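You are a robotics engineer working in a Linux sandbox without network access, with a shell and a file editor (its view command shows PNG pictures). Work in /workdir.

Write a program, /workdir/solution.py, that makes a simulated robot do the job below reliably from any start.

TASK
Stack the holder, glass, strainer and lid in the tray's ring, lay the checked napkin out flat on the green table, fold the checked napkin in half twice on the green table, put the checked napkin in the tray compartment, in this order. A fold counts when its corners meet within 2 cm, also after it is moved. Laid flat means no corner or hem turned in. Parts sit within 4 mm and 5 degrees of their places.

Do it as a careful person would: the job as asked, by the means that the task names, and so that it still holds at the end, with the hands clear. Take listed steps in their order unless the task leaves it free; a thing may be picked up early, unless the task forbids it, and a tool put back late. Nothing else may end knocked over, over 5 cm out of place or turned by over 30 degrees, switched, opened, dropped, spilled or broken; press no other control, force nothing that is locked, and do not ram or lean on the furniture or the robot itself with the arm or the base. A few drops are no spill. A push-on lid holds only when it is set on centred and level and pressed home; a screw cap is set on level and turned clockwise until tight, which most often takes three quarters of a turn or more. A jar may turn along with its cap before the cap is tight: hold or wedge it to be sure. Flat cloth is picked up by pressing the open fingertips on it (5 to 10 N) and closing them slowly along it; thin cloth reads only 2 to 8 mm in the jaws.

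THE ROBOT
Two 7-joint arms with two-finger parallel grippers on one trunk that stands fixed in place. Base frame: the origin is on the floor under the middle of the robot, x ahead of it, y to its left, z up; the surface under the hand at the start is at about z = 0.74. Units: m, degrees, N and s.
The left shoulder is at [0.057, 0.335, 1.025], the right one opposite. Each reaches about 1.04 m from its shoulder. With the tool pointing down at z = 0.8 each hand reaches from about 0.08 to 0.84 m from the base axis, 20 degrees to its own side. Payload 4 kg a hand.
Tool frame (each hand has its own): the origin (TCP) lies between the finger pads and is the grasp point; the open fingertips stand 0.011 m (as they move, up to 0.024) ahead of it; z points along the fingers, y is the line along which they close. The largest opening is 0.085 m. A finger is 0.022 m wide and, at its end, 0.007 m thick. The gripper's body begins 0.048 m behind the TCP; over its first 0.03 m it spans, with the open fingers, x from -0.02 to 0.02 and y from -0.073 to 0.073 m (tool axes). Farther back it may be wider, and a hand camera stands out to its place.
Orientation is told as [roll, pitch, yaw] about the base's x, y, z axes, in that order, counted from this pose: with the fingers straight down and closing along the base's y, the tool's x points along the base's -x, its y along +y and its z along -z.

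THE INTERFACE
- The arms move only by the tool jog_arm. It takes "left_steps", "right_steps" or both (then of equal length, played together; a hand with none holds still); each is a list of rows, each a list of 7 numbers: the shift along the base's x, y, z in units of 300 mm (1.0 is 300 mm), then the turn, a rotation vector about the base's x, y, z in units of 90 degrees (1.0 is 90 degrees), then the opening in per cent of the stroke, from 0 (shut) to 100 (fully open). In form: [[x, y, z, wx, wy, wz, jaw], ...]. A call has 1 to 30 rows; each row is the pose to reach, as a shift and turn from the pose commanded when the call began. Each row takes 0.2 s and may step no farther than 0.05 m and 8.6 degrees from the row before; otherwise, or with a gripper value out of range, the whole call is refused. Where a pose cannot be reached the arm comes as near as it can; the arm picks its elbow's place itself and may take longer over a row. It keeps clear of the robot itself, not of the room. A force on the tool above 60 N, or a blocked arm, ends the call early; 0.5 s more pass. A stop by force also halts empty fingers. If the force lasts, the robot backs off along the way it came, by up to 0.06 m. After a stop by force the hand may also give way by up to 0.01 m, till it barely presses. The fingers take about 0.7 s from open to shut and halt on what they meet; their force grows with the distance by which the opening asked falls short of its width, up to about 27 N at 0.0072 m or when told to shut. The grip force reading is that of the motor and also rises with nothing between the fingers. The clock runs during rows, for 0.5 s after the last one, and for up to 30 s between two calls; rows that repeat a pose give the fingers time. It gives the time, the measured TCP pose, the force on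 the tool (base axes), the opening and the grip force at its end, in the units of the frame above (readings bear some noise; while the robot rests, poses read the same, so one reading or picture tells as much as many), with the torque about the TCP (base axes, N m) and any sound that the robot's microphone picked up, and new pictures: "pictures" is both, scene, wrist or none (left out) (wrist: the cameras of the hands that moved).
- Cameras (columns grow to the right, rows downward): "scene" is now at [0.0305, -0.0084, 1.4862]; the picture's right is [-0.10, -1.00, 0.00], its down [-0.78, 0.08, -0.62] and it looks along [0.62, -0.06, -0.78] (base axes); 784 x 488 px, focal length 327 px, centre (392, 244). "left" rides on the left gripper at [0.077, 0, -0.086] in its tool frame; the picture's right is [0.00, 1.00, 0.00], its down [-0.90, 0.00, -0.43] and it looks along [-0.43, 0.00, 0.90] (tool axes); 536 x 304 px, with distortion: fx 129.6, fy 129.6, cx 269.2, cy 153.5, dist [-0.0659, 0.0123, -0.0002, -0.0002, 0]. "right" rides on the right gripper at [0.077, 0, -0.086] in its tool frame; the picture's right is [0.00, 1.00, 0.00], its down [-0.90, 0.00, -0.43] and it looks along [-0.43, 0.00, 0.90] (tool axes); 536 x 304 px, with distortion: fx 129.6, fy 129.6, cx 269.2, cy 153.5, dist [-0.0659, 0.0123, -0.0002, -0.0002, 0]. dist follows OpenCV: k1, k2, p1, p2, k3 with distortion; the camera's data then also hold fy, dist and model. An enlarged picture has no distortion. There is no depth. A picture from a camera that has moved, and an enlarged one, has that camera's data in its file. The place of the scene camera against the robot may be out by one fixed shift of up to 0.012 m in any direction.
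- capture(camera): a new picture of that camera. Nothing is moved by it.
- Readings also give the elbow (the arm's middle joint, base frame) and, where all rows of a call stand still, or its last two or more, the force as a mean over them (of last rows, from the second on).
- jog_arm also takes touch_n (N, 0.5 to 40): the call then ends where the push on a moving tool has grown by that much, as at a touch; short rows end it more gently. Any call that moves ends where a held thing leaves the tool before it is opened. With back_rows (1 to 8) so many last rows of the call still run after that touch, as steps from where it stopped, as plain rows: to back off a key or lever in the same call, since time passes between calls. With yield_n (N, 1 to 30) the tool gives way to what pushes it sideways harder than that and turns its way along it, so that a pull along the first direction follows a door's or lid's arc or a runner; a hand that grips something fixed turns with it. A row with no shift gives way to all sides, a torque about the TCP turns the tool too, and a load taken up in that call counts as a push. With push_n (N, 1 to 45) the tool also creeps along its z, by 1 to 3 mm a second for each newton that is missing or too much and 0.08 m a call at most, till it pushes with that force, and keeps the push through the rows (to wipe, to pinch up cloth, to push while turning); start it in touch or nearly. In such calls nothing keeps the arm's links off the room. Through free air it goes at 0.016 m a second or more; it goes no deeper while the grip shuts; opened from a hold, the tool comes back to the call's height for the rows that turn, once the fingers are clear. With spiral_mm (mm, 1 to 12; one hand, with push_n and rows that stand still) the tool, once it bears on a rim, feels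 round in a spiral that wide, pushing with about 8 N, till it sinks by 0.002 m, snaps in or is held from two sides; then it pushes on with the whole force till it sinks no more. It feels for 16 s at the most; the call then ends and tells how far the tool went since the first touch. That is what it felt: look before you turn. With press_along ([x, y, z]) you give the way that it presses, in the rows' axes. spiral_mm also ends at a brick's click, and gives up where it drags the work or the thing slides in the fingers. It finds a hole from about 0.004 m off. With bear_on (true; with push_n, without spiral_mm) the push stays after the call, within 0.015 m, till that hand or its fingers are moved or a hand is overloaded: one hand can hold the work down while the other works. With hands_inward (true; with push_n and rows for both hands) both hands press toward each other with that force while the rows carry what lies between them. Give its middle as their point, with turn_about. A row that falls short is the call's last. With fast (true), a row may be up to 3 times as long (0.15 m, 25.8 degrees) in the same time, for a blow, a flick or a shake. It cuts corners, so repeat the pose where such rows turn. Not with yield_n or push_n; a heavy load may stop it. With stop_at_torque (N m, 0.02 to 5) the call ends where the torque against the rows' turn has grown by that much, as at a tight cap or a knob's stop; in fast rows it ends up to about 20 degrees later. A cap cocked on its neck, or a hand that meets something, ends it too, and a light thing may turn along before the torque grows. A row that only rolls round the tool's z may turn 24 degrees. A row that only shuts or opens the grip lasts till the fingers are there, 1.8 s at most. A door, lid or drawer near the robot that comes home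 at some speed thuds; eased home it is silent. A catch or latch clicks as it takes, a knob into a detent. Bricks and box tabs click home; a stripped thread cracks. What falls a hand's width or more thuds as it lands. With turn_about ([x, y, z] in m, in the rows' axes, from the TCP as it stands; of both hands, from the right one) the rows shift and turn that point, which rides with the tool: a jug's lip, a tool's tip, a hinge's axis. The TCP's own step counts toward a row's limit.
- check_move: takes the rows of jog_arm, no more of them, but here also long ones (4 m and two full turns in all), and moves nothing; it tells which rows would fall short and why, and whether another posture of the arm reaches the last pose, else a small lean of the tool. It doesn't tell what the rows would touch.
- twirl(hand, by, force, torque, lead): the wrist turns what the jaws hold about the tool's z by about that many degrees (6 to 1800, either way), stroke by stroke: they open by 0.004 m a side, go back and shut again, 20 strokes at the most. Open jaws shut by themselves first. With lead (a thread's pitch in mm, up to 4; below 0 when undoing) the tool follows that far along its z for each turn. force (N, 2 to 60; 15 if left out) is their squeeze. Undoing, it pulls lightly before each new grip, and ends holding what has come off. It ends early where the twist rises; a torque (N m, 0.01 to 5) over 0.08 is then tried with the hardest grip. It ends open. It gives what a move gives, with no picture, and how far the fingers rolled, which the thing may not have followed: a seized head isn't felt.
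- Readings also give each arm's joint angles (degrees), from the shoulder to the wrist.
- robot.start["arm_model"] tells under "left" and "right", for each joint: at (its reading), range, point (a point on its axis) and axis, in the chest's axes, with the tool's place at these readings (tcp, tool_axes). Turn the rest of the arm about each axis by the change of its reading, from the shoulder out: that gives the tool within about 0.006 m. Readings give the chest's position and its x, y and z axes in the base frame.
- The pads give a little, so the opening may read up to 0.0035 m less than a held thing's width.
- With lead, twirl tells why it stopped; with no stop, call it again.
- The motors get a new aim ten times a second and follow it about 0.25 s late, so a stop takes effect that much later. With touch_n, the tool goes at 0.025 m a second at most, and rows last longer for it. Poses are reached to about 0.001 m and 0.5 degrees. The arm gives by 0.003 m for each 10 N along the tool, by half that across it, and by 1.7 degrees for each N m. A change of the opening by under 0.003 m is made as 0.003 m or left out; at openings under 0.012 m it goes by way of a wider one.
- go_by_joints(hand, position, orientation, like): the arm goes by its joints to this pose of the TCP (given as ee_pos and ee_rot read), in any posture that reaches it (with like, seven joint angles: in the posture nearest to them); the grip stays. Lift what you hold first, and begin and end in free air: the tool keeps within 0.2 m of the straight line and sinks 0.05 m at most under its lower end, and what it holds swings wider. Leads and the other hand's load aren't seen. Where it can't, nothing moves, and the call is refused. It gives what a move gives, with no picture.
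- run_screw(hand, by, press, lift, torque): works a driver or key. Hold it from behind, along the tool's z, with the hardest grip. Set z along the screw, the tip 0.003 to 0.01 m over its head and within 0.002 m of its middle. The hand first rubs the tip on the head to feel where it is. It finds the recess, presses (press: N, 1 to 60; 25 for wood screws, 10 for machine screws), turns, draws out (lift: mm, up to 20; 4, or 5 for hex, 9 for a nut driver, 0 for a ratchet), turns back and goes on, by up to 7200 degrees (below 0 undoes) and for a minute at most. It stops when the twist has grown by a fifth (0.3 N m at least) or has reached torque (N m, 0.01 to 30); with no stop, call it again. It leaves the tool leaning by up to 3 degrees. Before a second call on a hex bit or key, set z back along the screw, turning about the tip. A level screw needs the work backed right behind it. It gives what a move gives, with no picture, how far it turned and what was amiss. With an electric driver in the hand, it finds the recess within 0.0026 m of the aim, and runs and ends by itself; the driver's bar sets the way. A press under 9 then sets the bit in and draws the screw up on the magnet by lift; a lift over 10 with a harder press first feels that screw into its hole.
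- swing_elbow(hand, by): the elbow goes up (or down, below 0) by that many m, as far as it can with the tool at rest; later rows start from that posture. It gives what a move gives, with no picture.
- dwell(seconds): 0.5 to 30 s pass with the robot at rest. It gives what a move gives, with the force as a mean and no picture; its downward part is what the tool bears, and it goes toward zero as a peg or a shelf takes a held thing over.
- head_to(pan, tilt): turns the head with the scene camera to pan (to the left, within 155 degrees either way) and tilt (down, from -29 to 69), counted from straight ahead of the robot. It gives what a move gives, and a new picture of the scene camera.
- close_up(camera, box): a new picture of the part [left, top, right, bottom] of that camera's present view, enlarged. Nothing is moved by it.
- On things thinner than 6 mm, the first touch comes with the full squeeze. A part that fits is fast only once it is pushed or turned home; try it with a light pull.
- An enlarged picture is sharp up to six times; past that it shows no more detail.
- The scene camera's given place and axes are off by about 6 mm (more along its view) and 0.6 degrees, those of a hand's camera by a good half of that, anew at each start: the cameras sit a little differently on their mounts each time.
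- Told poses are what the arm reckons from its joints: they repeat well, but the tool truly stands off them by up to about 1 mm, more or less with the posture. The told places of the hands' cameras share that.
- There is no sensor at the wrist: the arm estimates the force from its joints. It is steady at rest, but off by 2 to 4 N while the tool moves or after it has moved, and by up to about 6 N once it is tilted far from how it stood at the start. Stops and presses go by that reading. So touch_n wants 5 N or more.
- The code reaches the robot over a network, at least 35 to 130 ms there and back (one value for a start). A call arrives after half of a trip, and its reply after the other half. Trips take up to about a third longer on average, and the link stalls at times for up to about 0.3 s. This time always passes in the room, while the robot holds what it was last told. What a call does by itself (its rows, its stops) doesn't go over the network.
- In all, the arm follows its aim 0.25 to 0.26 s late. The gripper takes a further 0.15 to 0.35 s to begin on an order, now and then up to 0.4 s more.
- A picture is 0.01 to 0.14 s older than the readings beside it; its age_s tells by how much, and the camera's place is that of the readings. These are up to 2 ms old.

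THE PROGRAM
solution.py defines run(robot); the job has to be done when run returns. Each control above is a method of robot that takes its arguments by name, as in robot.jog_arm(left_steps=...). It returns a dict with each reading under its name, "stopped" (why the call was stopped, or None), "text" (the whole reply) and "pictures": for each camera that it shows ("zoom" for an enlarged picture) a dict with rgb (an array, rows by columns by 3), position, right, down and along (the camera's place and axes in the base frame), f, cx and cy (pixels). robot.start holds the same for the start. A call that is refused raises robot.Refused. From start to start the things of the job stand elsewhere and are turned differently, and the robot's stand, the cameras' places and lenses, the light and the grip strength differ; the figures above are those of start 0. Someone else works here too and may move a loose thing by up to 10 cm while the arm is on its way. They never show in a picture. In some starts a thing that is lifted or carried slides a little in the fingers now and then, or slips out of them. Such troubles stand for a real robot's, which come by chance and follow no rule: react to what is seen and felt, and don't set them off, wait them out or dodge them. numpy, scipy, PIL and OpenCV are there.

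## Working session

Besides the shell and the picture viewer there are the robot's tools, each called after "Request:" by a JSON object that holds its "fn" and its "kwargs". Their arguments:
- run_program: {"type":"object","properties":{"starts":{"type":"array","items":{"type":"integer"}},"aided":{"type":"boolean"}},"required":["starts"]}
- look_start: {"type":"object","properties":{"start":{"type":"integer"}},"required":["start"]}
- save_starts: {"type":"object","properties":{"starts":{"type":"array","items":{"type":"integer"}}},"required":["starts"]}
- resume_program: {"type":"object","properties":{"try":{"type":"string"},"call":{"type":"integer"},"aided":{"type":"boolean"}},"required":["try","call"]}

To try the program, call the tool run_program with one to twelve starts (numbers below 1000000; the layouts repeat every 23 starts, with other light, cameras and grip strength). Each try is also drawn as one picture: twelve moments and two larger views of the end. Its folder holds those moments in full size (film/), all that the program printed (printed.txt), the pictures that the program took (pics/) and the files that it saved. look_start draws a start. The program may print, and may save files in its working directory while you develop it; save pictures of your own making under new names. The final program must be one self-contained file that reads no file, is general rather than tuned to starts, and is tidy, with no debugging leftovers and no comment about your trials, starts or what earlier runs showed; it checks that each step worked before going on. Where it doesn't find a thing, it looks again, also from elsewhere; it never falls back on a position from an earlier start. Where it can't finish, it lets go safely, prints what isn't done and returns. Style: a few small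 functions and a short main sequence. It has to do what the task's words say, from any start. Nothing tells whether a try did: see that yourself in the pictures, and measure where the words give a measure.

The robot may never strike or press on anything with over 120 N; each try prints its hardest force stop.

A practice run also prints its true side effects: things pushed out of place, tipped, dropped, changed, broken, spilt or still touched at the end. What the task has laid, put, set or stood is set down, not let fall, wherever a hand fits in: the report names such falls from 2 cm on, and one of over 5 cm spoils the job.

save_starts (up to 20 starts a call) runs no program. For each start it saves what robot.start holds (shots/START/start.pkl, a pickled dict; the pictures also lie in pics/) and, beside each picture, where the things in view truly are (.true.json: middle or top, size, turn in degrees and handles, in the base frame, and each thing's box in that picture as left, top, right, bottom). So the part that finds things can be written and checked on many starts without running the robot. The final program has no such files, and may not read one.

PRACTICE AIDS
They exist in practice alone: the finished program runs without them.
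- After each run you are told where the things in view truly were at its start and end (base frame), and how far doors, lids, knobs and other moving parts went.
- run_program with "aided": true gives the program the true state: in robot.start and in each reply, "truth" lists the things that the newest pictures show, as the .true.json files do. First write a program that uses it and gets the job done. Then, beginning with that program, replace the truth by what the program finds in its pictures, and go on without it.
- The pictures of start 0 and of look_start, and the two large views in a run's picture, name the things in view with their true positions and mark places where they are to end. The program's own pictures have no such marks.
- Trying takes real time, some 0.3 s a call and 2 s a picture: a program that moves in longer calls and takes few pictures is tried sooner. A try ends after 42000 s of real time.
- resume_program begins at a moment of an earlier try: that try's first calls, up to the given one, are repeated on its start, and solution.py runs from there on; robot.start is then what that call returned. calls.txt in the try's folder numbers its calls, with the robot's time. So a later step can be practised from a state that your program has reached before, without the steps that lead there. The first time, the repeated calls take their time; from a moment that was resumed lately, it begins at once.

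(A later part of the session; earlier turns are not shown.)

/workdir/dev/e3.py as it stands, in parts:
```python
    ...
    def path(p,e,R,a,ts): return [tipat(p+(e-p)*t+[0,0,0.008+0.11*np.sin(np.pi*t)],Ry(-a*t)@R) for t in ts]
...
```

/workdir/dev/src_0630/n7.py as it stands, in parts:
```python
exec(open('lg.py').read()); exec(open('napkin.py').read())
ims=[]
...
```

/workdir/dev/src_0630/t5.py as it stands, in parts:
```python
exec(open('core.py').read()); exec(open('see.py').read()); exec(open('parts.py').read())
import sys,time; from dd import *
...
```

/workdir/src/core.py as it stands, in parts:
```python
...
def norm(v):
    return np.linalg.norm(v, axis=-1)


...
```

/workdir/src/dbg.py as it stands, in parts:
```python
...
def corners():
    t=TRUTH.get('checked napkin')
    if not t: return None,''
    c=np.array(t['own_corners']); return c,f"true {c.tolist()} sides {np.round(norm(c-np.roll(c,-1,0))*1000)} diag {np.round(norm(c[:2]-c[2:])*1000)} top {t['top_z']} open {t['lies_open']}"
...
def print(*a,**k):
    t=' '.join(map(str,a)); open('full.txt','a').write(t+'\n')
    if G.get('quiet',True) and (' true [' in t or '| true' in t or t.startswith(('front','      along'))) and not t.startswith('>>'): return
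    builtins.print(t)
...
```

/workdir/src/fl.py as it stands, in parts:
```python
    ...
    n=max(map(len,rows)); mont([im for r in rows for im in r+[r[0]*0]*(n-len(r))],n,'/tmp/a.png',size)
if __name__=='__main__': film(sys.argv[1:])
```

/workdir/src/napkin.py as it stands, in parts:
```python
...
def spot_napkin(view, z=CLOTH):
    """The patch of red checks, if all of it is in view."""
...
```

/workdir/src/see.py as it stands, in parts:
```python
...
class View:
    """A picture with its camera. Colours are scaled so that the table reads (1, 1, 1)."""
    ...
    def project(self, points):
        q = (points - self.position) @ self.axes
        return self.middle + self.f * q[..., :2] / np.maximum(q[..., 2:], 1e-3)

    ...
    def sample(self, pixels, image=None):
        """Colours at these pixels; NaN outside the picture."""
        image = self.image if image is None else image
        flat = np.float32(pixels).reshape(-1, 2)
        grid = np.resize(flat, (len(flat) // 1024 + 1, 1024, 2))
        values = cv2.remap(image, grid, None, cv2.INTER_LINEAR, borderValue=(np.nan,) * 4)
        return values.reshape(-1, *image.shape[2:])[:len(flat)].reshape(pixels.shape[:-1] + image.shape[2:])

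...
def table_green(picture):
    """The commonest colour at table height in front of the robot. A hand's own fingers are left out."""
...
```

Request:
{"fn": "run_program", "kwargs": {"starts": [391,392,393,394,395,396,397,398,399,400,401,402], "aided": false}}

```text
start 391: the program ran to its end; ended at 314 s after 218 calls; force stops 0; side effects: none; picture: runs/103_start391/film.png
truly, at the start (base frame, m): glass holder middle [0.759, 0.194, 0.779], turned 115.0 degrees; tea glass middle [0.621, 0.229, 0.795], turned 45.0 degrees; tea strainer middle [0.531, 0.211, 0.783], turned -92.0 degrees; strainer lid middle [0.412, 0.24, 0.763], turned -164.0 degrees; checked napkin middle [0.632, -0.328, 0.751], its own corners [[0.587, -0.175, 0.741], [0.435, -0.311, 0.741], [0.694, -0.449, 0.741], [0.83, -0.337, 0.741]], 57% lying open; green table top [0.715, -0.09, 0.74], turned -90.0 degrees; tray compartment top [0.528, -0.005, 0.746], turned -90.0 degrees; narrow board middle [0.586, 0.209, 0.746], turned -92.0 degrees; tea tray middle [0.58, -0.005, 0.75], turned -90.0 degrees
truly, at the end (base frame, m): glass holder middle [0.685, 0.008, 0.775], turned 107.0 degrees; tea glass middle [0.688, -0.005, 0.801], turned 48.0 degrees; tea strainer middle [0.69, -0.005, 0.824], turned -156.0 degrees; strainer lid middle [0.689, -0.004, 0.863], turned -50.0 degrees; checked napkin middle [0.521, 0.007, 0.749], its own corners [[0.446, -0.07, 0.747], [0.45, -0.072, 0.752], [0.451, -0.066, 0.749], [0.445, -0.071, 0.748]], 27% lying open; green table top [0.715, -0.09, 0.74], turned -90.0 degrees; tray compartment top [0.528, -0.005, 0.746], turned -90.0 degrees; narrow board middle [0.586, 0.209, 0.746], turned -92.0 degrees
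truly, parts that move: work kitchen light switch turns from 0 (shut) to 14 (open) degrees: 14 at the start, 14 to 14 on the way, 14 at the end
The job is done.

start 392: the program ran to its end; ended at 299 s after 201 calls; force stops 0; side effects: none; picture: runs/103_start392/film.png
truly, at the start (base frame, m): glass holder middle [0.712, 0.372, 0.774], turned 6.0 degrees; tea glass middle [0.578, 0.415, 0.795], turned -13.0 degrees; tea strainer middle [0.47, 0.384, 0.783], turned -90.0 degrees; strainer lid middle [0.389, 0.403, 0.766], turned 74.0 degrees; checked napkin middle [0.562, -0.107, 0.751], its own corners [[0.485, 0.031, 0.741], [0.366, -0.135, 0.741], [0.649, -0.214, 0.741], [0.757, -0.072, 0.741]], 57% lying open; green table top [0.665, 0.11, 0.74], turned -90.0 degrees; tray compartment top [0.478, 0.195, 0.746], turned -90.0 degrees; narrow board middle [0.525, 0.384, 0.746], turned -90.0 degrees; tea tray middle [0.53, 0.195, 0.75], turned -90.0 degrees
truly, at the end (base frame, m): glass holder middle [0.649, 0.184, 0.775], turned -49.0 degrees; tea glass middle [0.639, 0.194, 0.801], turned -12.0 degrees; tea strainer middle [0.639, 0.195, 0.824], turned -90.0 degrees; strainer lid middle [0.64, 0.195, 0.863], turned 74.0 degrees; checked napkin middle [0.476, 0.201, 0.749], its own corners [[0.399, 0.123, 0.747], [0.404, 0.124, 0.753], [0.404, 0.128, 0.75], [0.4, 0.123, 0.748]], 27% lying open; green table top [0.665, 0.11, 0.74], turned -90.0 degrees; tray compartment top [0.478, 0.195, 0.746], turned -90.0 degrees; narrow board middle [0.525, 0.384, 0.746], turned -90.0 degrees
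The job is done.

start 393: the program ran to its end; ended at 312 s after 209 calls; force stops 0; side effects: none; picture: runs/103_start393/film.png
truly, at the start (base frame, m): glass holder middle [0.749, 0.306, 0.781], turned 66.0 degrees; tea glass middle [0.658, 0.25, 0.795], turned -90.0 degrees; tea strainer middle [0.575, 0.25, 0.783], turned -90.0 degrees; strainer lid middle [0.496, 0.31, 0.763], turned -103.0 degrees; checked napkin middle [0.634, -0.294, 0.752], its own corners [[0.567, -0.177, 0.741], [0.437, -0.3, 0.741], [0.71, -0.409, 0.741], [0.832, -0.28, 0.741]], 56% lying open; green table top [0.765, -0.04, 0.74], turned -90.0 degrees; tray compartment top [0.578, 0.045, 0.746], turned -90.0 degrees; narrow board middle [0.63, 0.25, 0.746], turned -90.0 degrees; tea tray middle [0.63, 0.045, 0.75], turned -90.0 degrees
truly, at the end (base frame, m): glass holder middle [0.749, 0.036, 0.775], turned -44.0 degrees; tea glass middle [0.74, 0.044, 0.801], turned -78.0 degrees; tea strainer middle [0.741, 0.044, 0.824], turned -90.0 degrees; strainer lid middle [0.741, 0.044, 0.863], turned -121.0 degrees; checked napkin middle [0.573, 0.055, 0.749], its own corners [[0.501, -0.023, 0.747], [0.501, -0.025, 0.751], [0.503, -0.019, 0.749], [0.498, -0.024, 0.748]], 26% lying open; green table top [0.765, -0.04, 0.74], turned -90.0 degrees; tray compartment top [0.578, 0.045, 0.746], turned -90.0 degrees; narrow board middle [0.63, 0.25, 0.746], turned -90.0 degrees
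truly, parts that move: shoe brush drawer slides from 0 (shut) to 192 (open) mm: 0 at the start, 0 to 0 on the way, 0 at the end; work kitchen light switch turns from 0 (shut) to 14 (open) degrees: 14 at the start, 14 to 14 on the way, 14 at the end
The job is done.

start 394: the program ran to its end; ended at 326 s after 213 calls; force stops 0; side effects: none; picture: runs/103_start394/film.png
truly, at the start (base frame, m): glass holder middle [0.725, 0.345, 0.781], turned -28.0 degrees; tea glass middle [0.616, 0.324, 0.795], turned -86.0 degrees; tea strainer middle [0.533, 0.319, 0.783], turned -86.0 degrees; strainer lid middle [0.447, 0.345, 0.766], turned 120.0 degrees; checked napkin middle [0.639, -0.208, 0.752], its own corners [[0.576, -0.089, 0.74], [0.441, -0.213, 0.741], [0.714, -0.323, 0.741], [0.837, -0.195, 0.741]], 56% lying open; green table top [0.715, 0.01, 0.74], turned -90.0 degrees; tray compartment top [0.528, 0.095, 0.746], turned -90.0 degrees; narrow board middle [0.588, 0.322, 0.746], turned -86.0 degrees; tea tray middle [0.58, 0.095, 0.75], turned -90.0 degrees
truly, at the end (base frame, m): glass holder middle [0.7, 0.087, 0.775], turned -36.0 degrees; tea glass middle [0.689, 0.094, 0.801], turned -86.0 degrees; tea strainer middle [0.69, 0.093, 0.824], turned -87.0 degrees; strainer lid middle [0.69, 0.093, 0.863], turned 119.0 degrees; checked napkin middle [0.521, 0.103, 0.749], its own corners [[0.445, 0.025, 0.747], [0.451, 0.027, 0.754], [0.451, 0.027, 0.75], [0.446, 0.023, 0.747]], 26% lying open; green table top [0.715, 0.01, 0.74], turned -90.0 degrees; tray compartment top [0.528, 0.095, 0.746], turned -90.0 degrees; narrow board middle [0.588, 0.322, 0.746], turned -86.0 degrees
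truly, parts that move: work kitchen light switch turns from 0 (shut) to 14 (open) degrees: 14 at the start, 14 to 14 on the way, 14 at the end; shoe brush drawer slides from 0 (shut) to 192 (open) mm: 0 at the start, 0 to 0 on the way, 0 at the end
The job is done.

start 395: the program ran to its end; ended at 289 s after 197 calls; force stops 0; side effects: none; picture: runs/103_start395/film.png
truly, at the start (base frame, m): glass holder middle [0.757, 0.297, 0.781], turned -31.0 degrees; tea glass middle [0.642, 0.241, 0.795], turned -90.0 degrees; tea strainer middle [0.559, 0.241, 0.783], turned -90.0 degrees; strainer lid middle [0.467, 0.233, 0.766], turned -126.0 degrees; checked napkin middle [0.623, -0.239, 0.751], its own corners [[0.542, -0.101, 0.741], [0.428, -0.27, 0.741], [0.712, -0.345, 0.741], [0.818, -0.202, 0.741]], 57% lying open; green table top [0.765, -0.04, 0.74], turned -90.0 degrees; tray compartment top [0.578, 0.045, 0.746], turned -90.0 degrees; narrow board middle [0.614, 0.241, 0.746], turned -90.0 degrees; tea tray middle [0.63, 0.045, 0.75], turned -90.0 degrees
truly, at the end (base frame, m): glass holder middle [0.749, 0.036, 0.775], turned -45.0 degrees; tea glass middle [0.74, 0.045, 0.801], turned -90.0 degrees; tea strainer middle [0.741, 0.046, 0.824], turned -91.0 degrees; strainer lid middle [0.741, 0.045, 0.863], turned -128.0 degrees; checked napkin middle [0.571, 0.056, 0.749], its own corners [[0.496, -0.025, 0.747], [0.506, -0.016, 0.751], [0.501, -0.023, 0.75], [0.494, -0.025, 0.748]], 27% lying open; green table top [0.765, -0.04, 0.74], turned -90.0 degrees; tray compartment top [0.578, 0.045, 0.746], turned -90.0 degrees; narrow board middle [0.614, 0.241, 0.746], turned -90.0 degrees
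truly, parts that move: shoe brush drawer slides from 0 (shut) to 192 (open) mm: 0 at the start, 0 to 0 on the way, 0 at the end
The job is done.

start 396: the program ran to its end; ended at 285 s after 198 calls; force stops 0; side effects: none; picture: runs/103_start396/film.png
truly, at the start (base frame, m): glass holder middle [0.727, 0.334, 0.781], turned -103.0 degrees; tea glass middle [0.639, 0.361, 0.795], turned -103.0 degrees; tea strainer middle [0.558, 0.38, 0.783], turned -103.0 degrees; strainer lid middle [0.485, 0.397, 0.766], turned -103.0 degrees; checked napkin middle [0.629, -0.196, 0.751], its own corners [[0.565, -0.05, 0.741], [0.432, -0.204, 0.741], [0.705, -0.308, 0.741], [0.827, -0.18, 0.741]], 57% lying open; green table top [0.715, 0.06, 0.74], turned -90.0 degrees; tray compartment top [0.528, 0.145, 0.746], turned -90.0 degrees; narrow board middle [0.611, 0.367, 0.746], turned -103.0 degrees; tea tray middle [0.58, 0.145, 0.75], turned -90.0 degrees
truly, at the end (base frame, m): glass holder middle [0.693, 0.132, 0.775], turned -70.0 degrees; tea glass middle [0.689, 0.145, 0.801], turned -103.0 degrees; tea strainer middle [0.689, 0.145, 0.824], turned -99.0 degrees; strainer lid middle [0.69, 0.145, 0.863], turned -103.0 degrees; checked napkin middle [0.527, 0.159, 0.749], its own corners [[0.452, 0.078, 0.747], [0.459, 0.078, 0.753], [0.46, 0.081, 0.749], [0.452, 0.078, 0.748]], 27% lying open; green table top [0.715, 0.06, 0.74], turned -90.0 degrees; tray compartment top [0.527, 0.145, 0.746], turned -90.0 degrees; narrow board middle [0.611, 0.367, 0.746], turned -103.0 degrees
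truly, parts that move: work kitchen light switch turns from 0 (shut) to 14 (open) degrees: 14 at the start, 14 to 14 on the way, 14 at the end
The job is done.

start 397: the program ran to its end; ended at 289 s after 204 calls; force stops 0; side effects: none; picture: runs/103_start397/film.png
truly, at the start (base frame, m): glass holder middle [0.777, 0.372, 0.776], turned 22.0 degrees; tea glass middle [0.672, 0.272, 0.795], turned -98.0 degrees; tea strainer middle [0.592, 0.304, 0.783], turned -90.0 degrees; strainer lid middle [0.491, 0.316, 0.766], turned 114.0 degrees; checked napkin middle [0.642, -0.208, 0.751], its own corners [[0.565, -0.07, 0.741], [0.446, -0.236, 0.741], [0.729, -0.315, 0.741], [0.837, -0.173, 0.741]], 57% lying open; green table top [0.765, 0.01, 0.74], turned -90.0 degrees; tray compartment top [0.578, 0.095, 0.746], turned -90.0 degrees; narrow board middle [0.647, 0.304, 0.746], turned -90.0 degrees; tea tray middle [0.63, 0.095, 0.75], turned -90.0 degrees
truly, at the end (base frame, m): glass holder middle [0.749, 0.086, 0.775], turned -47.0 degrees; tea glass middle [0.739, 0.095, 0.801], turned -99.0 degrees; tea strainer middle [0.739, 0.094, 0.824], turned -91.0 degrees; strainer lid middle [0.739, 0.094, 0.863], turned 112.0 degrees; checked napkin middle [0.574, 0.103, 0.749], its own corners [[0.501, 0.026, 0.747], [0.501, 0.028, 0.751], [0.5, 0.03, 0.749], [0.498, 0.026, 0.747]], 26% lying open; green table top [0.765, 0.01, 0.74], turned -90.0 degrees; tray compartment top [0.578, 0.095, 0.746], turned -90.0 degrees; narrow board middle [0.647, 0.304, 0.746], turned -90.0 degrees
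truly, parts that move: work kitchen light switch turns from 0 (shut) to 14 (open) degrees: 14 at the start, 14 to 14 on the way, 14 at the end; shoe brush drawer slides from 0 (shut) to 192 (open) mm: 0 at the start, 0 to 0 on the way, 0 at the end
The job is done.

start 398: the program ran to its end; ended at 356 s after 225 calls; force stops 0; side effects: none; picture: runs/103_start398/film.png
truly, at the start (base frame, m): glass holder middle [0.737, 0.384, 0.781], turned 103.0 degrees; tea glass middle [0.612, 0.44, 0.795], turned 26.0 degrees; tea strainer middle [0.5, 0.398, 0.783], turned -90.0 degrees; strainer lid middle [0.416, 0.385, 0.766], turned 75.0 degrees; checked napkin middle [0.581, -0.125, 0.751], its own corners [[0.513, 0.02, 0.741], [0.383, -0.137, 0.741], [0.66, -0.237, 0.741], [0.778, -0.106, 0.741]], 57% lying open; green table top [0.715, 0.11, 0.74], turned -90.0 degrees; tray compartment top [0.528, 0.195, 0.746], turned -90.0 degrees; narrow board middle [0.58, 0.4, 0.746], turned -90.0 degrees; tea tray middle [0.58, 0.195, 0.75], turned -90.0 degrees
truly, at the end (base frame, m): glass holder middle [0.699, 0.204, 0.775], turned 43.0 degrees; tea glass middle [0.691, 0.195, 0.801], turned 16.0 degrees; tea strainer middle [0.69, 0.195, 0.824], turned -88.0 degrees; strainer lid middle [0.691, 0.195, 0.863], turned 74.0 degrees; checked napkin middle [0.527, 0.202, 0.749], its own corners [[0.455, 0.121, 0.747], [0.455, 0.123, 0.751], [0.456, 0.127, 0.748], [0.454, 0.123, 0.747]], 27% lying open; green table top [0.715, 0.11, 0.74], turned -90.0 degrees; tray compartment top [0.528, 0.195, 0.746], turned -90.0 degrees; narrow board middle [0.58, 0.4, 0.746], turned -90.0 degrees
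truly, parts that move: work kitchen light switch turns from 0 (shut) to 14 (open) degrees: 14 at the start, 14 to 14 on the way, 14 at the end
The job is done.

start 399: the program ran to its end; ended at 318 s after 202 calls; force stops 0; side effects: none; picture: runs/103_start399/film.png
truly, at the start (base frame, m): glass holder middle [0.71, 0.41, 0.781], turned -175.0 degrees; tea glass middle [0.607, 0.386, 0.795], turned -93.0 degrees; tea strainer middle [0.524, 0.389, 0.783], turned -93.0 degrees; strainer lid middle [0.405, 0.379, 0.764], turned -83.0 degrees; checked napkin middle [0.64, -0.091, 0.752], its own corners [[0.557, 0.015, 0.741], [0.445, -0.126, 0.741], [0.732, -0.193, 0.741], [0.834, -0.049, 0.741]], 56% lying open; green table top [0.715, 0.11, 0.74], turned -90.0 degrees; tray compartment top [0.528, 0.195, 0.746], turned -90.0 degrees; narrow board middle [0.579, 0.387, 0.746], turned -93.0 degrees; tea tray middle [0.58, 0.195, 0.75], turned -90.0 degrees
truly, at the end (base frame, m): glass holder middle [0.685, 0.208, 0.775], turned 115.0 degrees; tea glass middle [0.69, 0.195, 0.801], turned -83.0 degrees; tea strainer middle [0.69, 0.194, 0.824], turned -92.0 degrees; strainer lid middle [0.69, 0.194, 0.863], turned -1.0 degrees; checked napkin middle [0.529, 0.202, 0.749], its own corners [[0.458, 0.126, 0.747], [0.458, 0.121, 0.752], [0.458, 0.126, 0.749], [0.452, 0.124, 0.747]], 27% lying open; green table top [0.715, 0.11, 0.74], turned -90.0 degrees; tray compartment top [0.528, 0.195, 0.746], turned -90.0 degrees; narrow board middle [0.579, 0.387, 0.746], turned -93.0 degrees
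The job is done.

start 400: the program ran to its end; ended at 280 s after 198 calls; force stops 0; side effects: none; picture: runs/103_start400/film.png
truly, at the start (base frame, m): glass holder middle [0.715, 0.295, 0.781], turned 126.0 degrees; tea glass middle [0.617, 0.291, 0.795], turned -89.0 degrees; tea strainer middle [0.509, 0.339, 0.783], turned -1.0 degrees; strainer lid middle [0.416, 0.312, 0.764], turned -89.0 degrees; checked napkin middle [0.666, -0.23, 0.751], its own corners [[0.591, -0.117, 0.74], [0.469, -0.248, 0.741], [0.751, -0.339, 0.741], [0.862, -0.201, 0.741]], 56% lying open; green table top [0.715, 0.01, 0.74], turned -90.0 degrees; tray compartment top [0.528, 0.095, 0.746], turned -90.0 degrees; narrow board middle [0.589, 0.291, 0.746], turned -89.0 degrees; tea tray middle [0.58, 0.095, 0.75], turned -90.0 degrees
truly, at the end (base frame, m): glass holder middle [0.686, 0.109, 0.775], turned 105.0 degrees; tea glass middle [0.69, 0.094, 0.801], turned -48.0 degrees; tea strainer middle [0.69, 0.093, 0.824], turned -2.0 degrees; strainer lid middle [0.69, 0.093, 0.863], turned 38.0 degrees; checked napkin middle [0.524, 0.107, 0.749], its own corners [[0.449, 0.03, 0.747], [0.452, 0.026, 0.751], [0.452, 0.031, 0.749], [0.448, 0.029, 0.748]], 27% lying open; green table top [0.715, 0.01, 0.74], turned -90.0 degrees; tray compartment top [0.527, 0.095, 0.746], turned -90.0 degrees; narrow board middle [0.589, 0.291, 0.746], turned -89.0 degrees
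The job is done.

start 401: the program ran to its end; ended at 305 s after 198 calls; force stops 0; side effects: none; picture: runs/103_start401/film.png
truly, at the start (base frame, m): glass holder middle [0.788, 0.284, 0.781], turned 33.0 degrees; tea glass middle [0.66, 0.287, 0.795], turned -92.0 degrees; tea strainer middle [0.577, 0.29, 0.783], turned -92.0 degrees; strainer lid middle [0.475, 0.351, 0.764], turned 128.0 degrees; checked napkin middle [0.713, -0.197, 0.752], its own corners [[0.604, -0.117, 0.74], [0.537, -0.286, 0.741], [0.83, -0.269, 0.741], [0.887, -0.101, 0.741]], 56% lying open; green table top [0.765, 0.01, 0.74], turned -90.0 degrees; tray compartment top [0.578, 0.095, 0.746], turned -90.0 degrees; narrow board middle [0.632, 0.288, 0.746], turned -92.0 degrees; tea tray middle [0.63, 0.095, 0.75], turned -90.0 degrees
truly, at the end (base frame, m): glass holder middle [0.751, 0.087, 0.775], turned -36.0 degrees; tea glass middle [0.74, 0.095, 0.801], turned -81.0 degrees; tea strainer middle [0.742, 0.094, 0.824], turned -93.0 degrees; strainer lid middle [0.741, 0.094, 0.863], turned 96.0 degrees; checked napkin middle [0.575, 0.103, 0.749], its own corners [[0.506, 0.027, 0.747], [0.503, 0.023, 0.75], [0.506, 0.028, 0.749], [0.499, 0.025, 0.747]], 27% lying open; green table top [0.765, 0.01, 0.74], turned -90.0 degrees; tray compartment top [0.578, 0.095, 0.746], turned -90.0 degrees; narrow board middle [0.632, 0.288, 0.746], turned -92.0 degrees
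The job is done.

start 402: the program ran to its end; ended at 337 s after 227 calls; force stops 0; side effects: none; picture: runs/103_start402/film.png
truly, at the start (base frame, m): glass holder middle [0.782, 0.239, 0.781], turned 29.0 degrees; tea glass middle [0.66, 0.256, 0.795], turned -89.0 degrees; tea strainer middle [0.577, 0.255, 0.783], turned -89.0 degrees; strainer lid middle [0.474, 0.264, 0.766], turned 79.0 degrees; checked napkin middle [0.706, -0.291, 0.751], its own corners [[0.594, -0.214, 0.741], [0.532, -0.385, 0.741], [0.824, -0.359, 0.741], [0.878, -0.192, 0.741]], 56% lying open; green table top [0.765, -0.04, 0.74], turned -90.0 degrees; tray compartment top [0.578, 0.045, 0.746], turned -90.0 degrees; narrow board middle [0.632, 0.256, 0.746], turned -89.0 degrees; tea tray middle [0.63, 0.045, 0.75], turned -90.0 degrees
truly, at the end (base frame, m): glass holder middle [0.75, 0.037, 0.775], turned -39.0 degrees; tea glass middle [0.739, 0.045, 0.801], turned -75.0 degrees; tea strainer middle [0.739, 0.045, 0.824], turned -89.0 degrees; strainer lid middle [0.74, 0.044, 0.863], turned 79.0 degrees; checked napkin middle [0.576, 0.053, 0.749], its own corners [[0.5, -0.022, 0.747], [0.506, -0.025, 0.752], [0.509, -0.023, 0.749], [0.497, -0.024, 0.747]], 28% lying open; green table top [0.765, -0.04, 0.74], turned -90.0 degrees; tray compartment top [0.578, 0.045, 0.746], turned -90.0 degrees; narrow board middle [0.632, 0.256, 0.746], turned -89.0 degrees
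The job is done.
```

```bash
cd /workdir; cp solution.py src/old/solution_103.py; ls runs/103_start391 runs/103_start391/film; cat runs/103_start391/printed.txt; head -5 runs/103_start391/calls.txt | cut -c1-200
```

```text
runs/103_start391:
calls.txt
film
film.png
pics
printed.txt
solution.py

runs/103_start391/film:
00_0s.png
01_33s.png
02_51s.png
03_69s.png
04_87s.png
05_106s.png
06_141s.png
07_167s.png
08_197s.png
09_231s.png
10_273s.png
11_314s.png
The job is done.
1 0.1 s close_up
2 0.5 s close_up
3 5.1 s jog_arm
4 8.8 s jog_arm
5 8.9 s close_up
```

View /workdir/runs/103_start395/film.png

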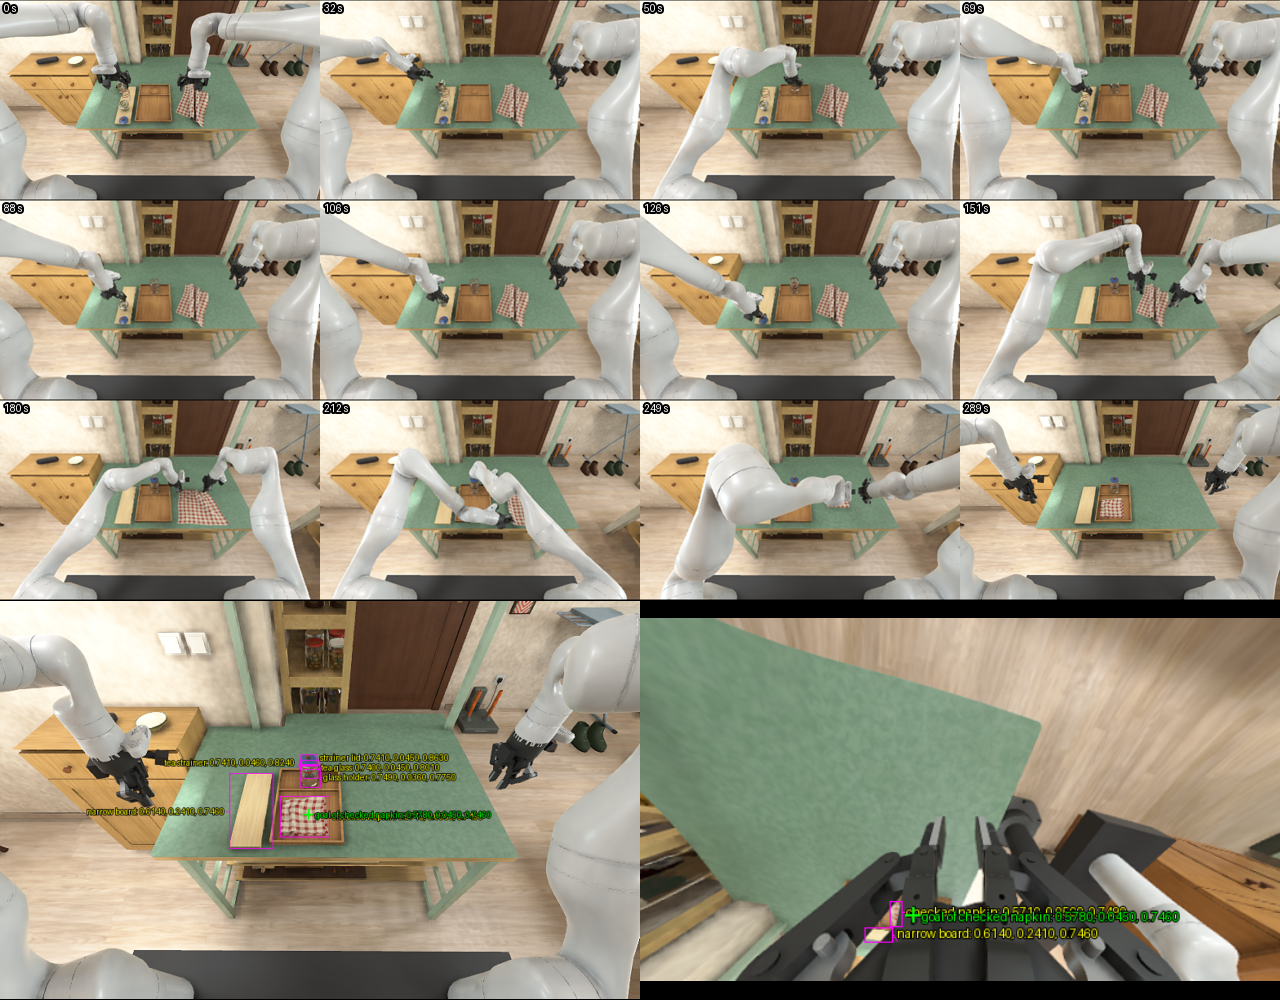

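```bash
cd /workdir; ls runs/103_start391/pics | wc -l; ls runs/103_start391/pics | tail -12; cat runs/103_start391/pics/$(ls runs/103_start391/pics | grep json | tail -1); cat src/sheet.py | head -40; cat src/rs.sh; cat src/xe.py; sed -n 1,28p src/dbg.py
```

```text
174
230_zoom.json
230_zoom.png
235_zoom.json
235_zoom.png
237_zoom.json
237_zoom.png
249_zoom.json
249_zoom.png
250_zoom.json
250_zoom.png
251_zoom.json
251_zoom.png
{"position": [0.0307, -0.0166, 1.4879], "right": [-0.1883, -0.9821, 0.0], "down": [-0.7548, 0.1447, -0.6398], "along": [0.6283, -0.1205, -0.7686], "f": 2196.1, "cx": 743.7, "cy": 475.3, "age_s": 0.069}exec(open('lg.py').read())
def sheet(runs,t0=0,t1=1e9,cols=3,size=(520,325),crop=0.12,cams=CAMERAS):
    ims=[]
    for r in runs:
        P=loadlog(r)['pics']; last=None
        for p in P:
            if t0<p['t']<t1 and p['cam'] in cams and (p['cam'],p['t'])!=last:
                im=unpack(p)['rgb']; h,w=im.shape[:2]; last=p['cam'],p['t']
                if p['cam']=='scene': im=im[int(h*crop):int(h*(1-crop)),int(w*crop):int(w*(1-crop))]
                im=cv2.resize(im,size,interpolation=cv2.INTER_AREA); cv2.putText(im,f"{r} {p['t']}",(5,18),0,0.6,(255,255,255),2); ims.append(im)
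    mont(ims,cols,'/tmp/a.png',size); print(len(ims))
def shots(r,ts,crop=0.1,size=(480,400)):
    o=loadlog(r); out=[]
    for p in o['pics']:
        if any(abs(p['t']-t)<0.35 for t in ts):
            im=unpack(p)['rgb']; h,w=im.shape[:2]; im=cv2.resize(im[int(h*crop):int(h*(1-crop)),int(w*crop):int(w*(1-crop))],size,interpolation=cv2.INTER_AREA); cv2.putText(im,f"{r} {p['cam']} {p['t']}",(5,18),0,0.6,(255,255,255),2); out.append(im)
    return out
#!/bin/sh
date; cd /workdir/runs; for d in $1*; do echo "${d#*_start} $(grep -E '^## layout' $d/full.txt | cut -c11- | tr -d "'{}:,") f1 $(grep '>> fold_once' $d/full.txt | cut -c15- | sed 's/c1-c0.*//; s/c.-c. //g' | tr -d ,) hang $(grep '>> hang' $d/full.txt | tail -1| cut -c9- | sed 's/c2-c0.*//; s/c.-c. //g'| tr -d ,) $(grep -E '^## [^l]|TROUBLE|^Stopped' $d/full.txt | cut -c1-90 | sed 's/^## //; s/along //; s/lat //; s/moved[^]]*]//; s/share//' | tr -d , | tr '\n' '|')"; done
def dev(robot):
    v=pick([7,8,9,12,2,1,13,3,14,15,16,18],lose=['no','right','left']); tracer()
    f=cloth_only(robot); f.lay_flat(); f.fold_once(); sw=f.swing; st=f.straighten
    def s2(stations,pull=0.0):
        sw(stations,pull)
        if pull and v['lose']!='no':
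            h=v['lose']; v['lose']='no'; f.arms.move(h,jaw=25); f.arms.move(h,jaw=0); raise Slipped('test')
    def s3():
        peek(f,'lost'); rel('lost'); st(); rel('straight'); c,_=corners()
        print('## straight',[np.round((c[a]-c[b])[:2]*1000).astype(int).tolist() for a,b in ((3,0),(2,1),(1,0))])
    f.swing=s2; f.straighten=s3
    try: f.fold_again()
    finally: packet(f,f"fold2 top {round(TRUTH['checked napkin']['top_z']*1000-740)}",180,False)
    try: f.put_away()
    finally: packet(f,'final',88,False); print('## box',np.round((f.napkin.corners-f.middle)[:,:2]*1000).astype(int).tolist())


import pickle, time, traceback
def truth(r): return {t['name']:t for t in r.get('truth',[])}
def show(a,h,tag=''):
    l=a.state; print(f"{l['time_s']} {tag} {h} p={l[h+'_ee_pos']} r={l[h+'_ee_rot']} F={l[h+'_force']} w={l[h+'_gripper_width']} g={l[h+'_gripper_force']}")
def pack(pic):
    d={k:v for k,v in pic.items() if k!='rgb'}; d['png']=cv2.imencode('.png',pic['rgb'])[1]; return d
np.set_printoptions(precision=4,suppress=True,linewidth=170)
NAMES={'holder':'glass holder','glass':'tea glass','strainer':'tea strainer','lid':'strainer lid','ring':'tea tray'}
LOG={'pics':[],'notes':[]}; TRUTH={}; G={}
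def now(): return G['arms'].state['time_s']
def spy(robot):
    orig=robot.close_up
    class R:
        def __getattr__(s,k): return getattr(robot,k)
        def close_up(s,**kw):
            r=orig(**kw); d=pack(r['pictures']['zoom']); d.update(cam=kw['camera'],box=kw['box'],truth=truth(r),t=now()); LOG['pics'].append(d); TRUTH.update(truth(r)); return r
        def jog_arm(s,**kw):
            r=robot.jog_arm(**kw)
            if r['stopped'] and 'touch_n' not in kw: print(r['time_s'],'  STOP',r['stopped'][:160])
            for x in r['text'].split('\n'):
                if 'reach' in x or 'sound' in x.lower() or 'left the' in x: print(r['time_s'],'  !',x[:160])
            return r
        def swing_elbow(s,**kw):
            e=G['arms'].state[kw['hand']+'_elbow']; r=robot.swing_elbow(**kw); print(now(),'  elbow',kw['hand'],np.round(e,2),np.round(r[kw['hand']+'_elbow'],2)); return r
        def go_by_joints(s,**kw): print(now(),'  BY JOINTS',kw['hand']); return robot.go_by_joints(**kw)
    TRUTH.update(truth(robot.start)); LOG['truth0']=dict(TRUTH); LOG['start']={k:pack(v) for k,v in robot.start['pictures'].items()}
```

```bash
cd /workdir/src; cat > ck.py <<'EOF'
"""Stage pictures of unaided runs: flat, fold 1, fold 2, end."""
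import sys,glob,json,os
exec(open('core.py').read()+open('see.py').read()+open('parts.py').read()+open('napkin.py').read())
def load(p):
    d=json.load(open(p[:-4]+'.json')); d['rgb']=cv2.imread(p)[...,::-1].copy(); return d
def stages(run):
    ps=sorted(glob.glob(run+'/pics/*_zoom.png'),key=lambda p:int(os.path.basename(p).split('_')[0]))
    green=table_green(load(ps[0])); out={}
    for p in ps:
        d=load(p)
        if d['position'][2]<1.4 or d['rgb'].shape[1]<300: continue
        v=View(d,green); n=spot_napkin(v)
        if not n: continue
        k='flat' if n.share>0.955 else 'f1' if 'flat' in out and 0.46<n.share<0.56 and min(norm(n.corners-np.roll(n.corners,1,0)))<0.19 and 'f1' not in out else 'f2' if 'f1' in out and 0.22<n.share<0.3 and 'f2' not in out else None
        if k=='flat' and 'f1' in out: k=None
        if k: out[k]=(d,v,n)
        last=(d,v,n)
    out['end']=last
    return out
def plan(d,v,n,half=0.2,px=300):
    c=n.centre; t=np.linspace(half,-half,px); g=np.stack([*np.meshgrid(c[0]+t,c[1]+t,indexing='ij'),np.full((px,px),n.corners[0][2])],-1)
    return np.uint8(np.nan_to_num(v.sample(v.project(g),np.float32(d['rgb']))))
if __name__=='__main__':
    rows=[]
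    for run in sorted(glob.glob('/workdir/runs/'+sys.argv[1]+'*')):
        s=stages(run); ims=[]
        for k,h in (('flat',0.2),('f1',0.19),('f2',0.11),('end',0.13)):
            im=plan(*s[k],h,240) if k in s else np.zeros((240,240,3),np.uint8); cv2.putText(im,run[-3:]+' '+k,(3,14),0,0.5,(255,255,255),1); ims.append(im)
        rows.append(np.hstack(ims)); print(run[-3:],{k:round(v[2].share,3) for k,v in s.items()})
    rows+=[np.zeros_like(rows[0])]*(len(rows)%2); h=len(rows)//2
    cv2.imwrite('/tmp/a.png',np.hstack([np.vstack(rows[:h]),np.vstack(rows[h:])])[...,::-1])
EOF
python3 ck.py 103
```

```text
391 {'flat': 0.957, 'f1': 0.492, 'f2': 0.245, 'end': 0.02}
392 {'flat': 0.976, 'f1': 0.504, 'f2': 0.254, 'end': 0.27}
393 {'flat': 1.004, 'f1': 0.519, 'f2': 0.259, 'end': 0.033}
394 {'flat': 0.994, 'f1': 0.511, 'f2': 0.254, 'end': 0.016}
395 {'flat': 0.966, 'f1': 0.499, 'f2': 0.252, 'end': 0.023}
396 {'flat': 0.971, 'f1': 0.501, 'f2': 0.253, 'end': 0.015}
397 {'end': 0.024}
398 {'flat': 0.958, 'f1': 0.495, 'f2': 0.241, 'end': 0.022}
399 {'flat': 0.964, 'f1': 0.497, 'f2': 0.251, 'end': 0.022}
400 {'flat': 0.991, 'f1': 0.509, 'f2': 0.253, 'end': 0.016}
401 {'flat': 0.979, 'f1': 0.503, 'f2': 0.253, 'end': 0.024}
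402 {'flat': 0.963, 'f1': 0.493, 'f2': 0.249, 'end': 0.027}
```

```bash
cd /workdir/src; sed -i 's/n.share>0.955/n.share>0.925/; s/^        last=(d,v,n)/        if n.share>0.15: last=(d,v,n)/' ck.py; python3 ck.py 103 | head -12 | cut -c1-90
```

```text
391 {'flat': 0.957, 'f1': 0.492, 'f2': 0.245, 'end': 0.259}
392 {'flat': 0.976, 'f1': 0.504, 'f2': 0.254, 'end': 0.27}
393 {'flat': 1.004, 'f1': 0.519, 'f2': 0.259, 'end': 0.271}
394 {'flat': 0.994, 'f1': 0.511, 'f2': 0.254, 'end': 0.265}
395 {'flat': 0.966, 'f1': 0.499, 'f2': 0.252, 'end': 0.261}
396 {'flat': 0.971, 'f1': 0.501, 'f2': 0.253, 'end': 0.269}
397 {'end': 0.245}
398 {'flat': 0.958, 'f1': 0.495, 'f2': 0.241, 'end': 0.264}
399 {'flat': 0.964, 'f1': 0.497, 'f2': 0.251, 'end': 0.27}
400 {'flat': 0.991, 'f1': 0.509, 'f2': 0.253, 'end': 0.269}
401 {'flat': 0.979, 'f1': 0.503, 'f2': 0.253, 'end': 0.267}
402 {'flat': 0.963, 'f1': 0.493, 'f2': 0.249, 'end': 0.267}
```

```bash
cd /workdir/src; sed -i 's/n.share>0.925/n.share>0.89/; s/0.46<n.share/0.44<n.share/; s/0.22<n.share/0.21<n.share/' ck.py; python3 ck.py 103 | grep 397
```

```text
397 {'flat': 0.902, 'f1': 0.465, 'f2': 0.23, 'end': 0.245}
```

View /tmp/a.png

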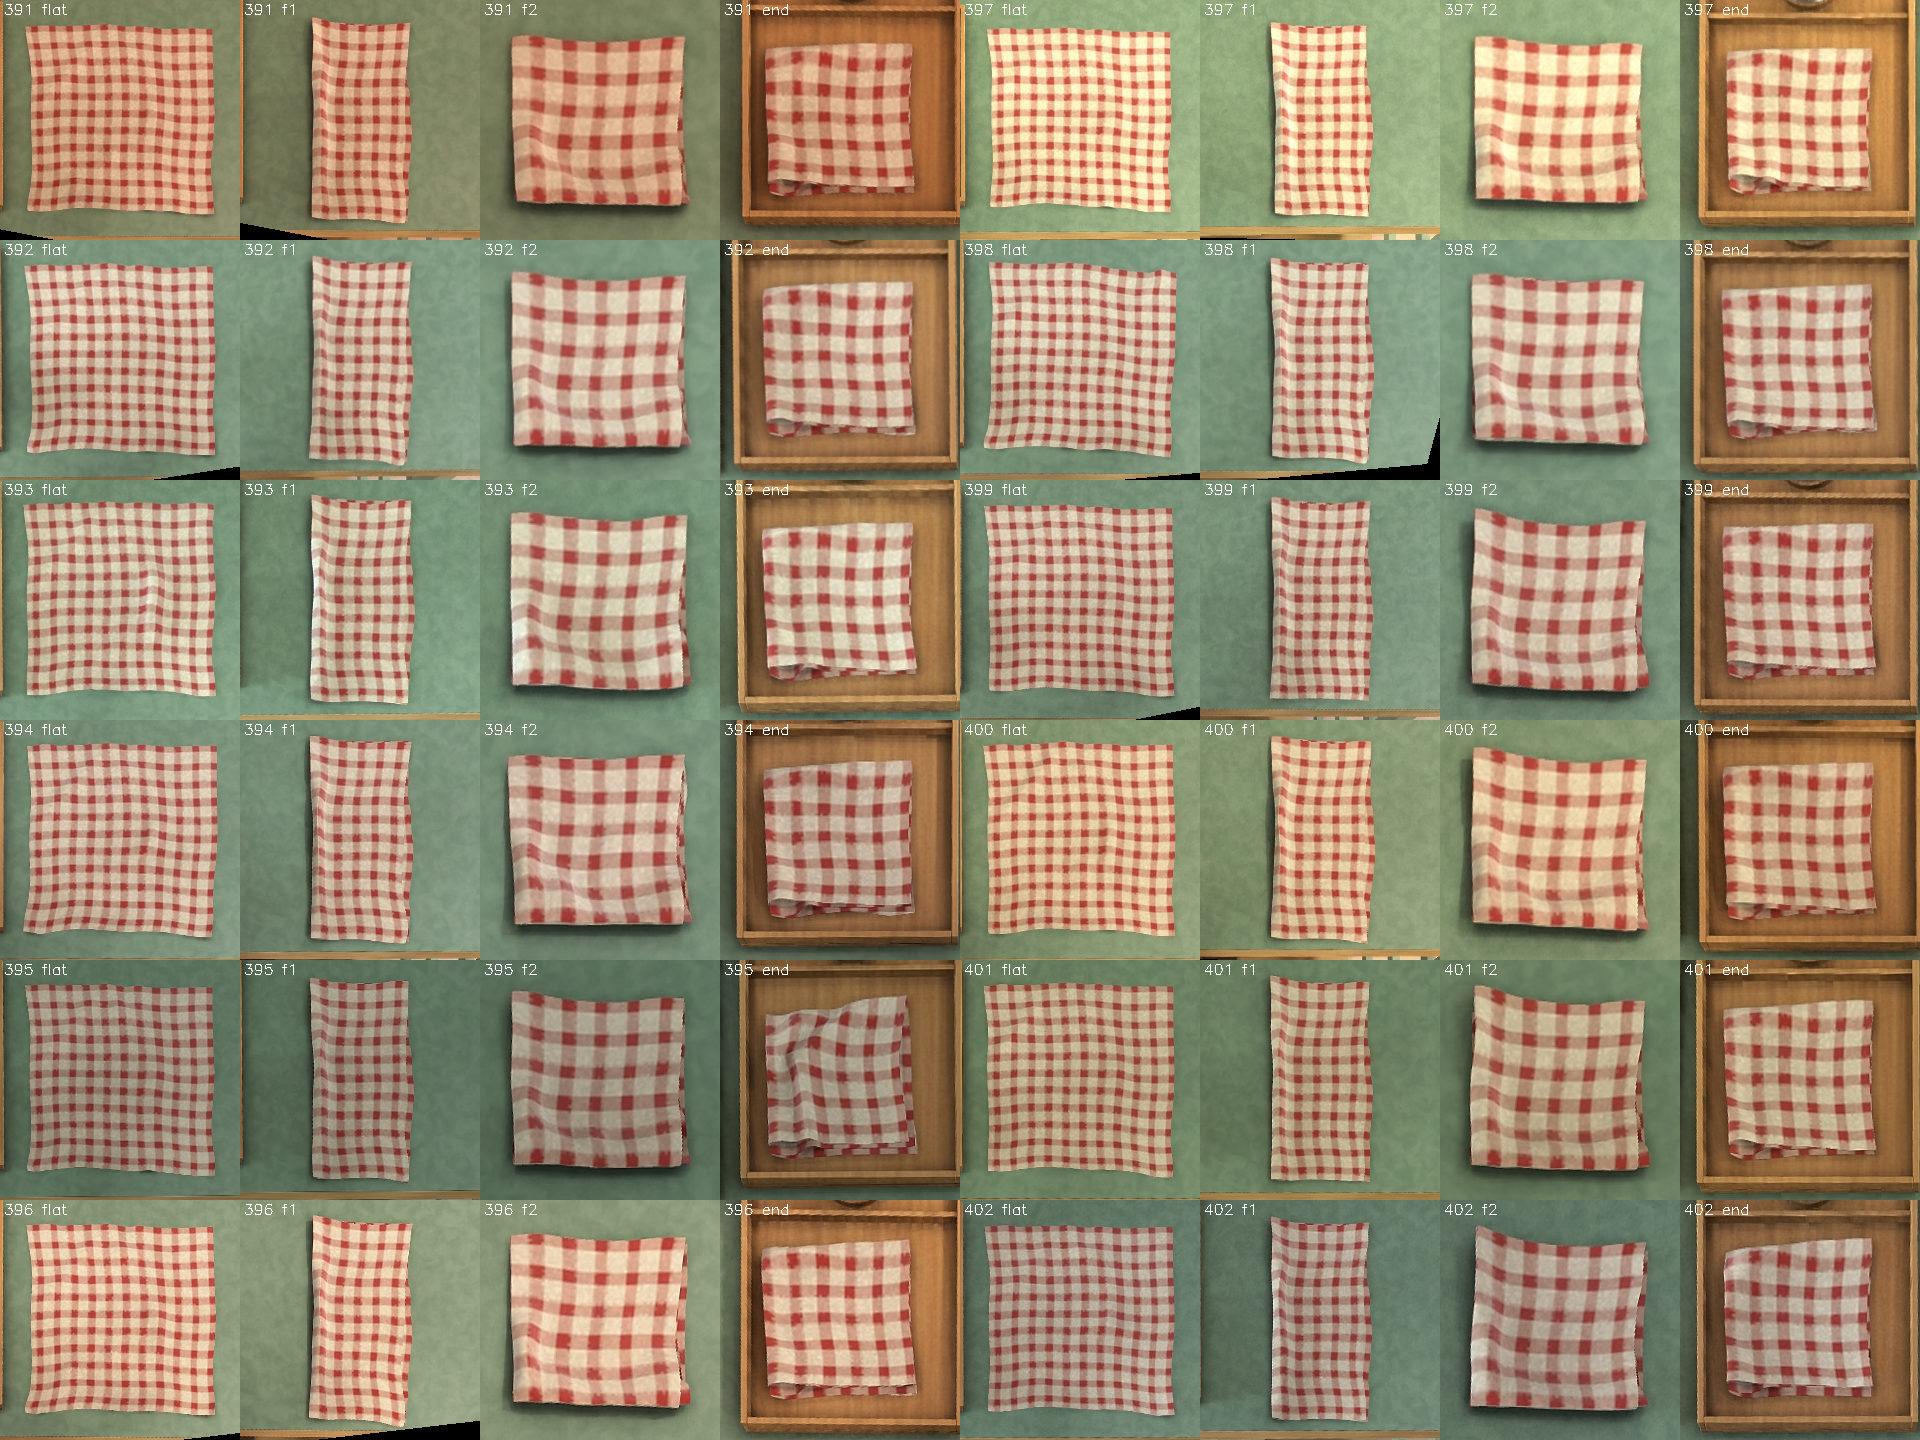

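```bash
cd /workdir; grep -vE 'trace|\| true|^      seen|NEAR' runs/102_start374/full.txt | sed -n '/lay_flat done/,$p' | cut -c1-210 | grep -vE '^ +along| look true| pinched true| hang true' | head -70; cat src/xr.py
```

```text
192.0 == lay_flat done; real 829
194.9 sight -0.20718213058419244 shift [[1.0, 0.6], [-1.4, -0.2]] ends [[0.6196, -0.0693], [0.6095, -0.3808]]
209.4 pinch True [(0.002, 32.1, 5.0), (0.002, 32.3, 6.4)] drift [2.7, 1.3]
>> hang: c3-c0 [0, -4, 0] c2-c1 [0, 0, 2] c1-c0 [-21, -315, -3] c2-c0 [-21, -315, -1] max 316
      grips [(0.002, 32.1), (0.002, 31.9)]
229.0 == fold_once done; real 1144
>> fold_once: c3-c0 [3, -4, 0] c2-c1 [3, 2, 0] c1-c0 [318, -11, 1] c2-c0 [321, -9, 1] max 321
233.0 sight -0.19 shift [[1.0, 2.1], [-0.9, -0.6]] ends [[0.5927, -0.1726], [0.5885, -0.3349]]
      stagger [-14.5  13.6]
247.3 pinch True [(0.002, 31.7, 5.5), (0.0017, 31.4, -0.5)] drift [0.4, 0.8]
286.7 sight -0.19 shift [[0.2, 3.6], [-2.0, 1.6]] ends [[0.6122, -0.1712], [0.6111, -0.331]]
      stagger [14.4 13.7]
300.1 pinch True [(0.002, 4.3, 5.0), (0.0017, 32.0, -2.7)] drift [-0.0, 1.7]
339.4 sight -0.19 shift [[-0.3, 3.7], [-2.1, 1.7]] ends [[0.6102, -0.1713], [0.6133, -0.329]]
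      stagger [14.5 13.9]
351.5 pinch True [(0.0028, 3.4, 5.6), (0.0017, 32.0, 4.2)] drift [1.1, 1.2]
389.4 sight -0.19 shift [[-0.5, 2.3], [-2.4, 1.6]] ends [[0.6082, -0.1705], [0.6149, -0.3284]]
      stagger [12.1 11.9]
398.7 pinch False [(0.026, 0.1, 0.0), (0.0255, 0.0, -1.2)] drift [0.0, 0.8]
434.2 sight -0.19 shift [[-0.8, 1.8], [-3.1, 2.3]] ends [[0.6063, -0.1692], [0.6141, -0.3288]]
      stagger [12.4 12.2]
446.6 pinch True [(0.0025, 5.2, 7.9), (0.0011, 31.6, 8.6)] drift [1.2, 3.0]
481.2 sight -0.19 shift [[0.0, 2.2], [-1.8, -0.6]] ends [[0.6015, -0.1701], [0.6132, -0.3247]]
      stagger [7.8 7.5]
495.4 pinch True [(0.0017, 31.8, 6.3), (0.002, 31.5, 1.3)] drift [1.6, 1.6]
>> hang: c3-c0 [1, -11, -1] c2-c1 [-15, 6, -8] c1-c0 [32, -8, 8] c2-c0 [17, -2, 0] max 34
      grips [(0.0017, 31.9), (0.002, 31.9)]
509.6 == fold_again done; real 2779
>> fold_again: c3-c0 [7, 1, 0] c2-c1 [3, 10, 2] c1-c0 [3, 6, 3] c2-c0 [6, 16, 5] max 18
## fold2 top 27 along [7, 6, 3] lat [1, 16, 6] max 18
512.9   elbow right [ 0.32 -0.25  1.35] [ 0.28 -0.34  1.39]
531.1 pinch True [(0.002, 20.1, -2.5)] drift [12.6]
>> scooped: c3-c0 [5, 1, 0] c2-c1 [9, 13, 0] c1-c0 [-4, 3, 5] c2-c0 [5, 16, 5] max 17
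545.9 == put_away done; real 2972
>> put_away: c3-c0 [2, -4, 0] c2-c1 [18, -13, 2] c1-c0 [0, 8, 3] c2-c0 [18, -5, 5] max 22
## final along [4, 4, -8] lat [2, 18, 0] max 22
The job is done.
real 2976.468327999115
C=[[(0,42,6)]*3+[(0,34,7.2),(0,26,9)],[(0,18,6)]*2,[(0,10,0)]*2]
V={'in19':(19,C,8,8),'in29':(29,C,8,8),
   'low':(24,[[(0,42,4)]*3+[(0,34,5),(0,26,6)],[(0,18,6)]*2,[(0,10,3)]*2],14,10),
   'back':(22,[[(0,42,6)]*3+[(1.5,34,7.2),(3,26,9)],[(5,18,6)]*2,[(7,10,0)]*2],8,8)}
def dev(robot):
    G['loud']=1; v=which(V); f=folder(robot,'096_start357',False); f.stand_back=lambda:None; f.arms.jaw.update(left=30,right=30); f.look(); filming(f)
    scoop3(f,*v)
```

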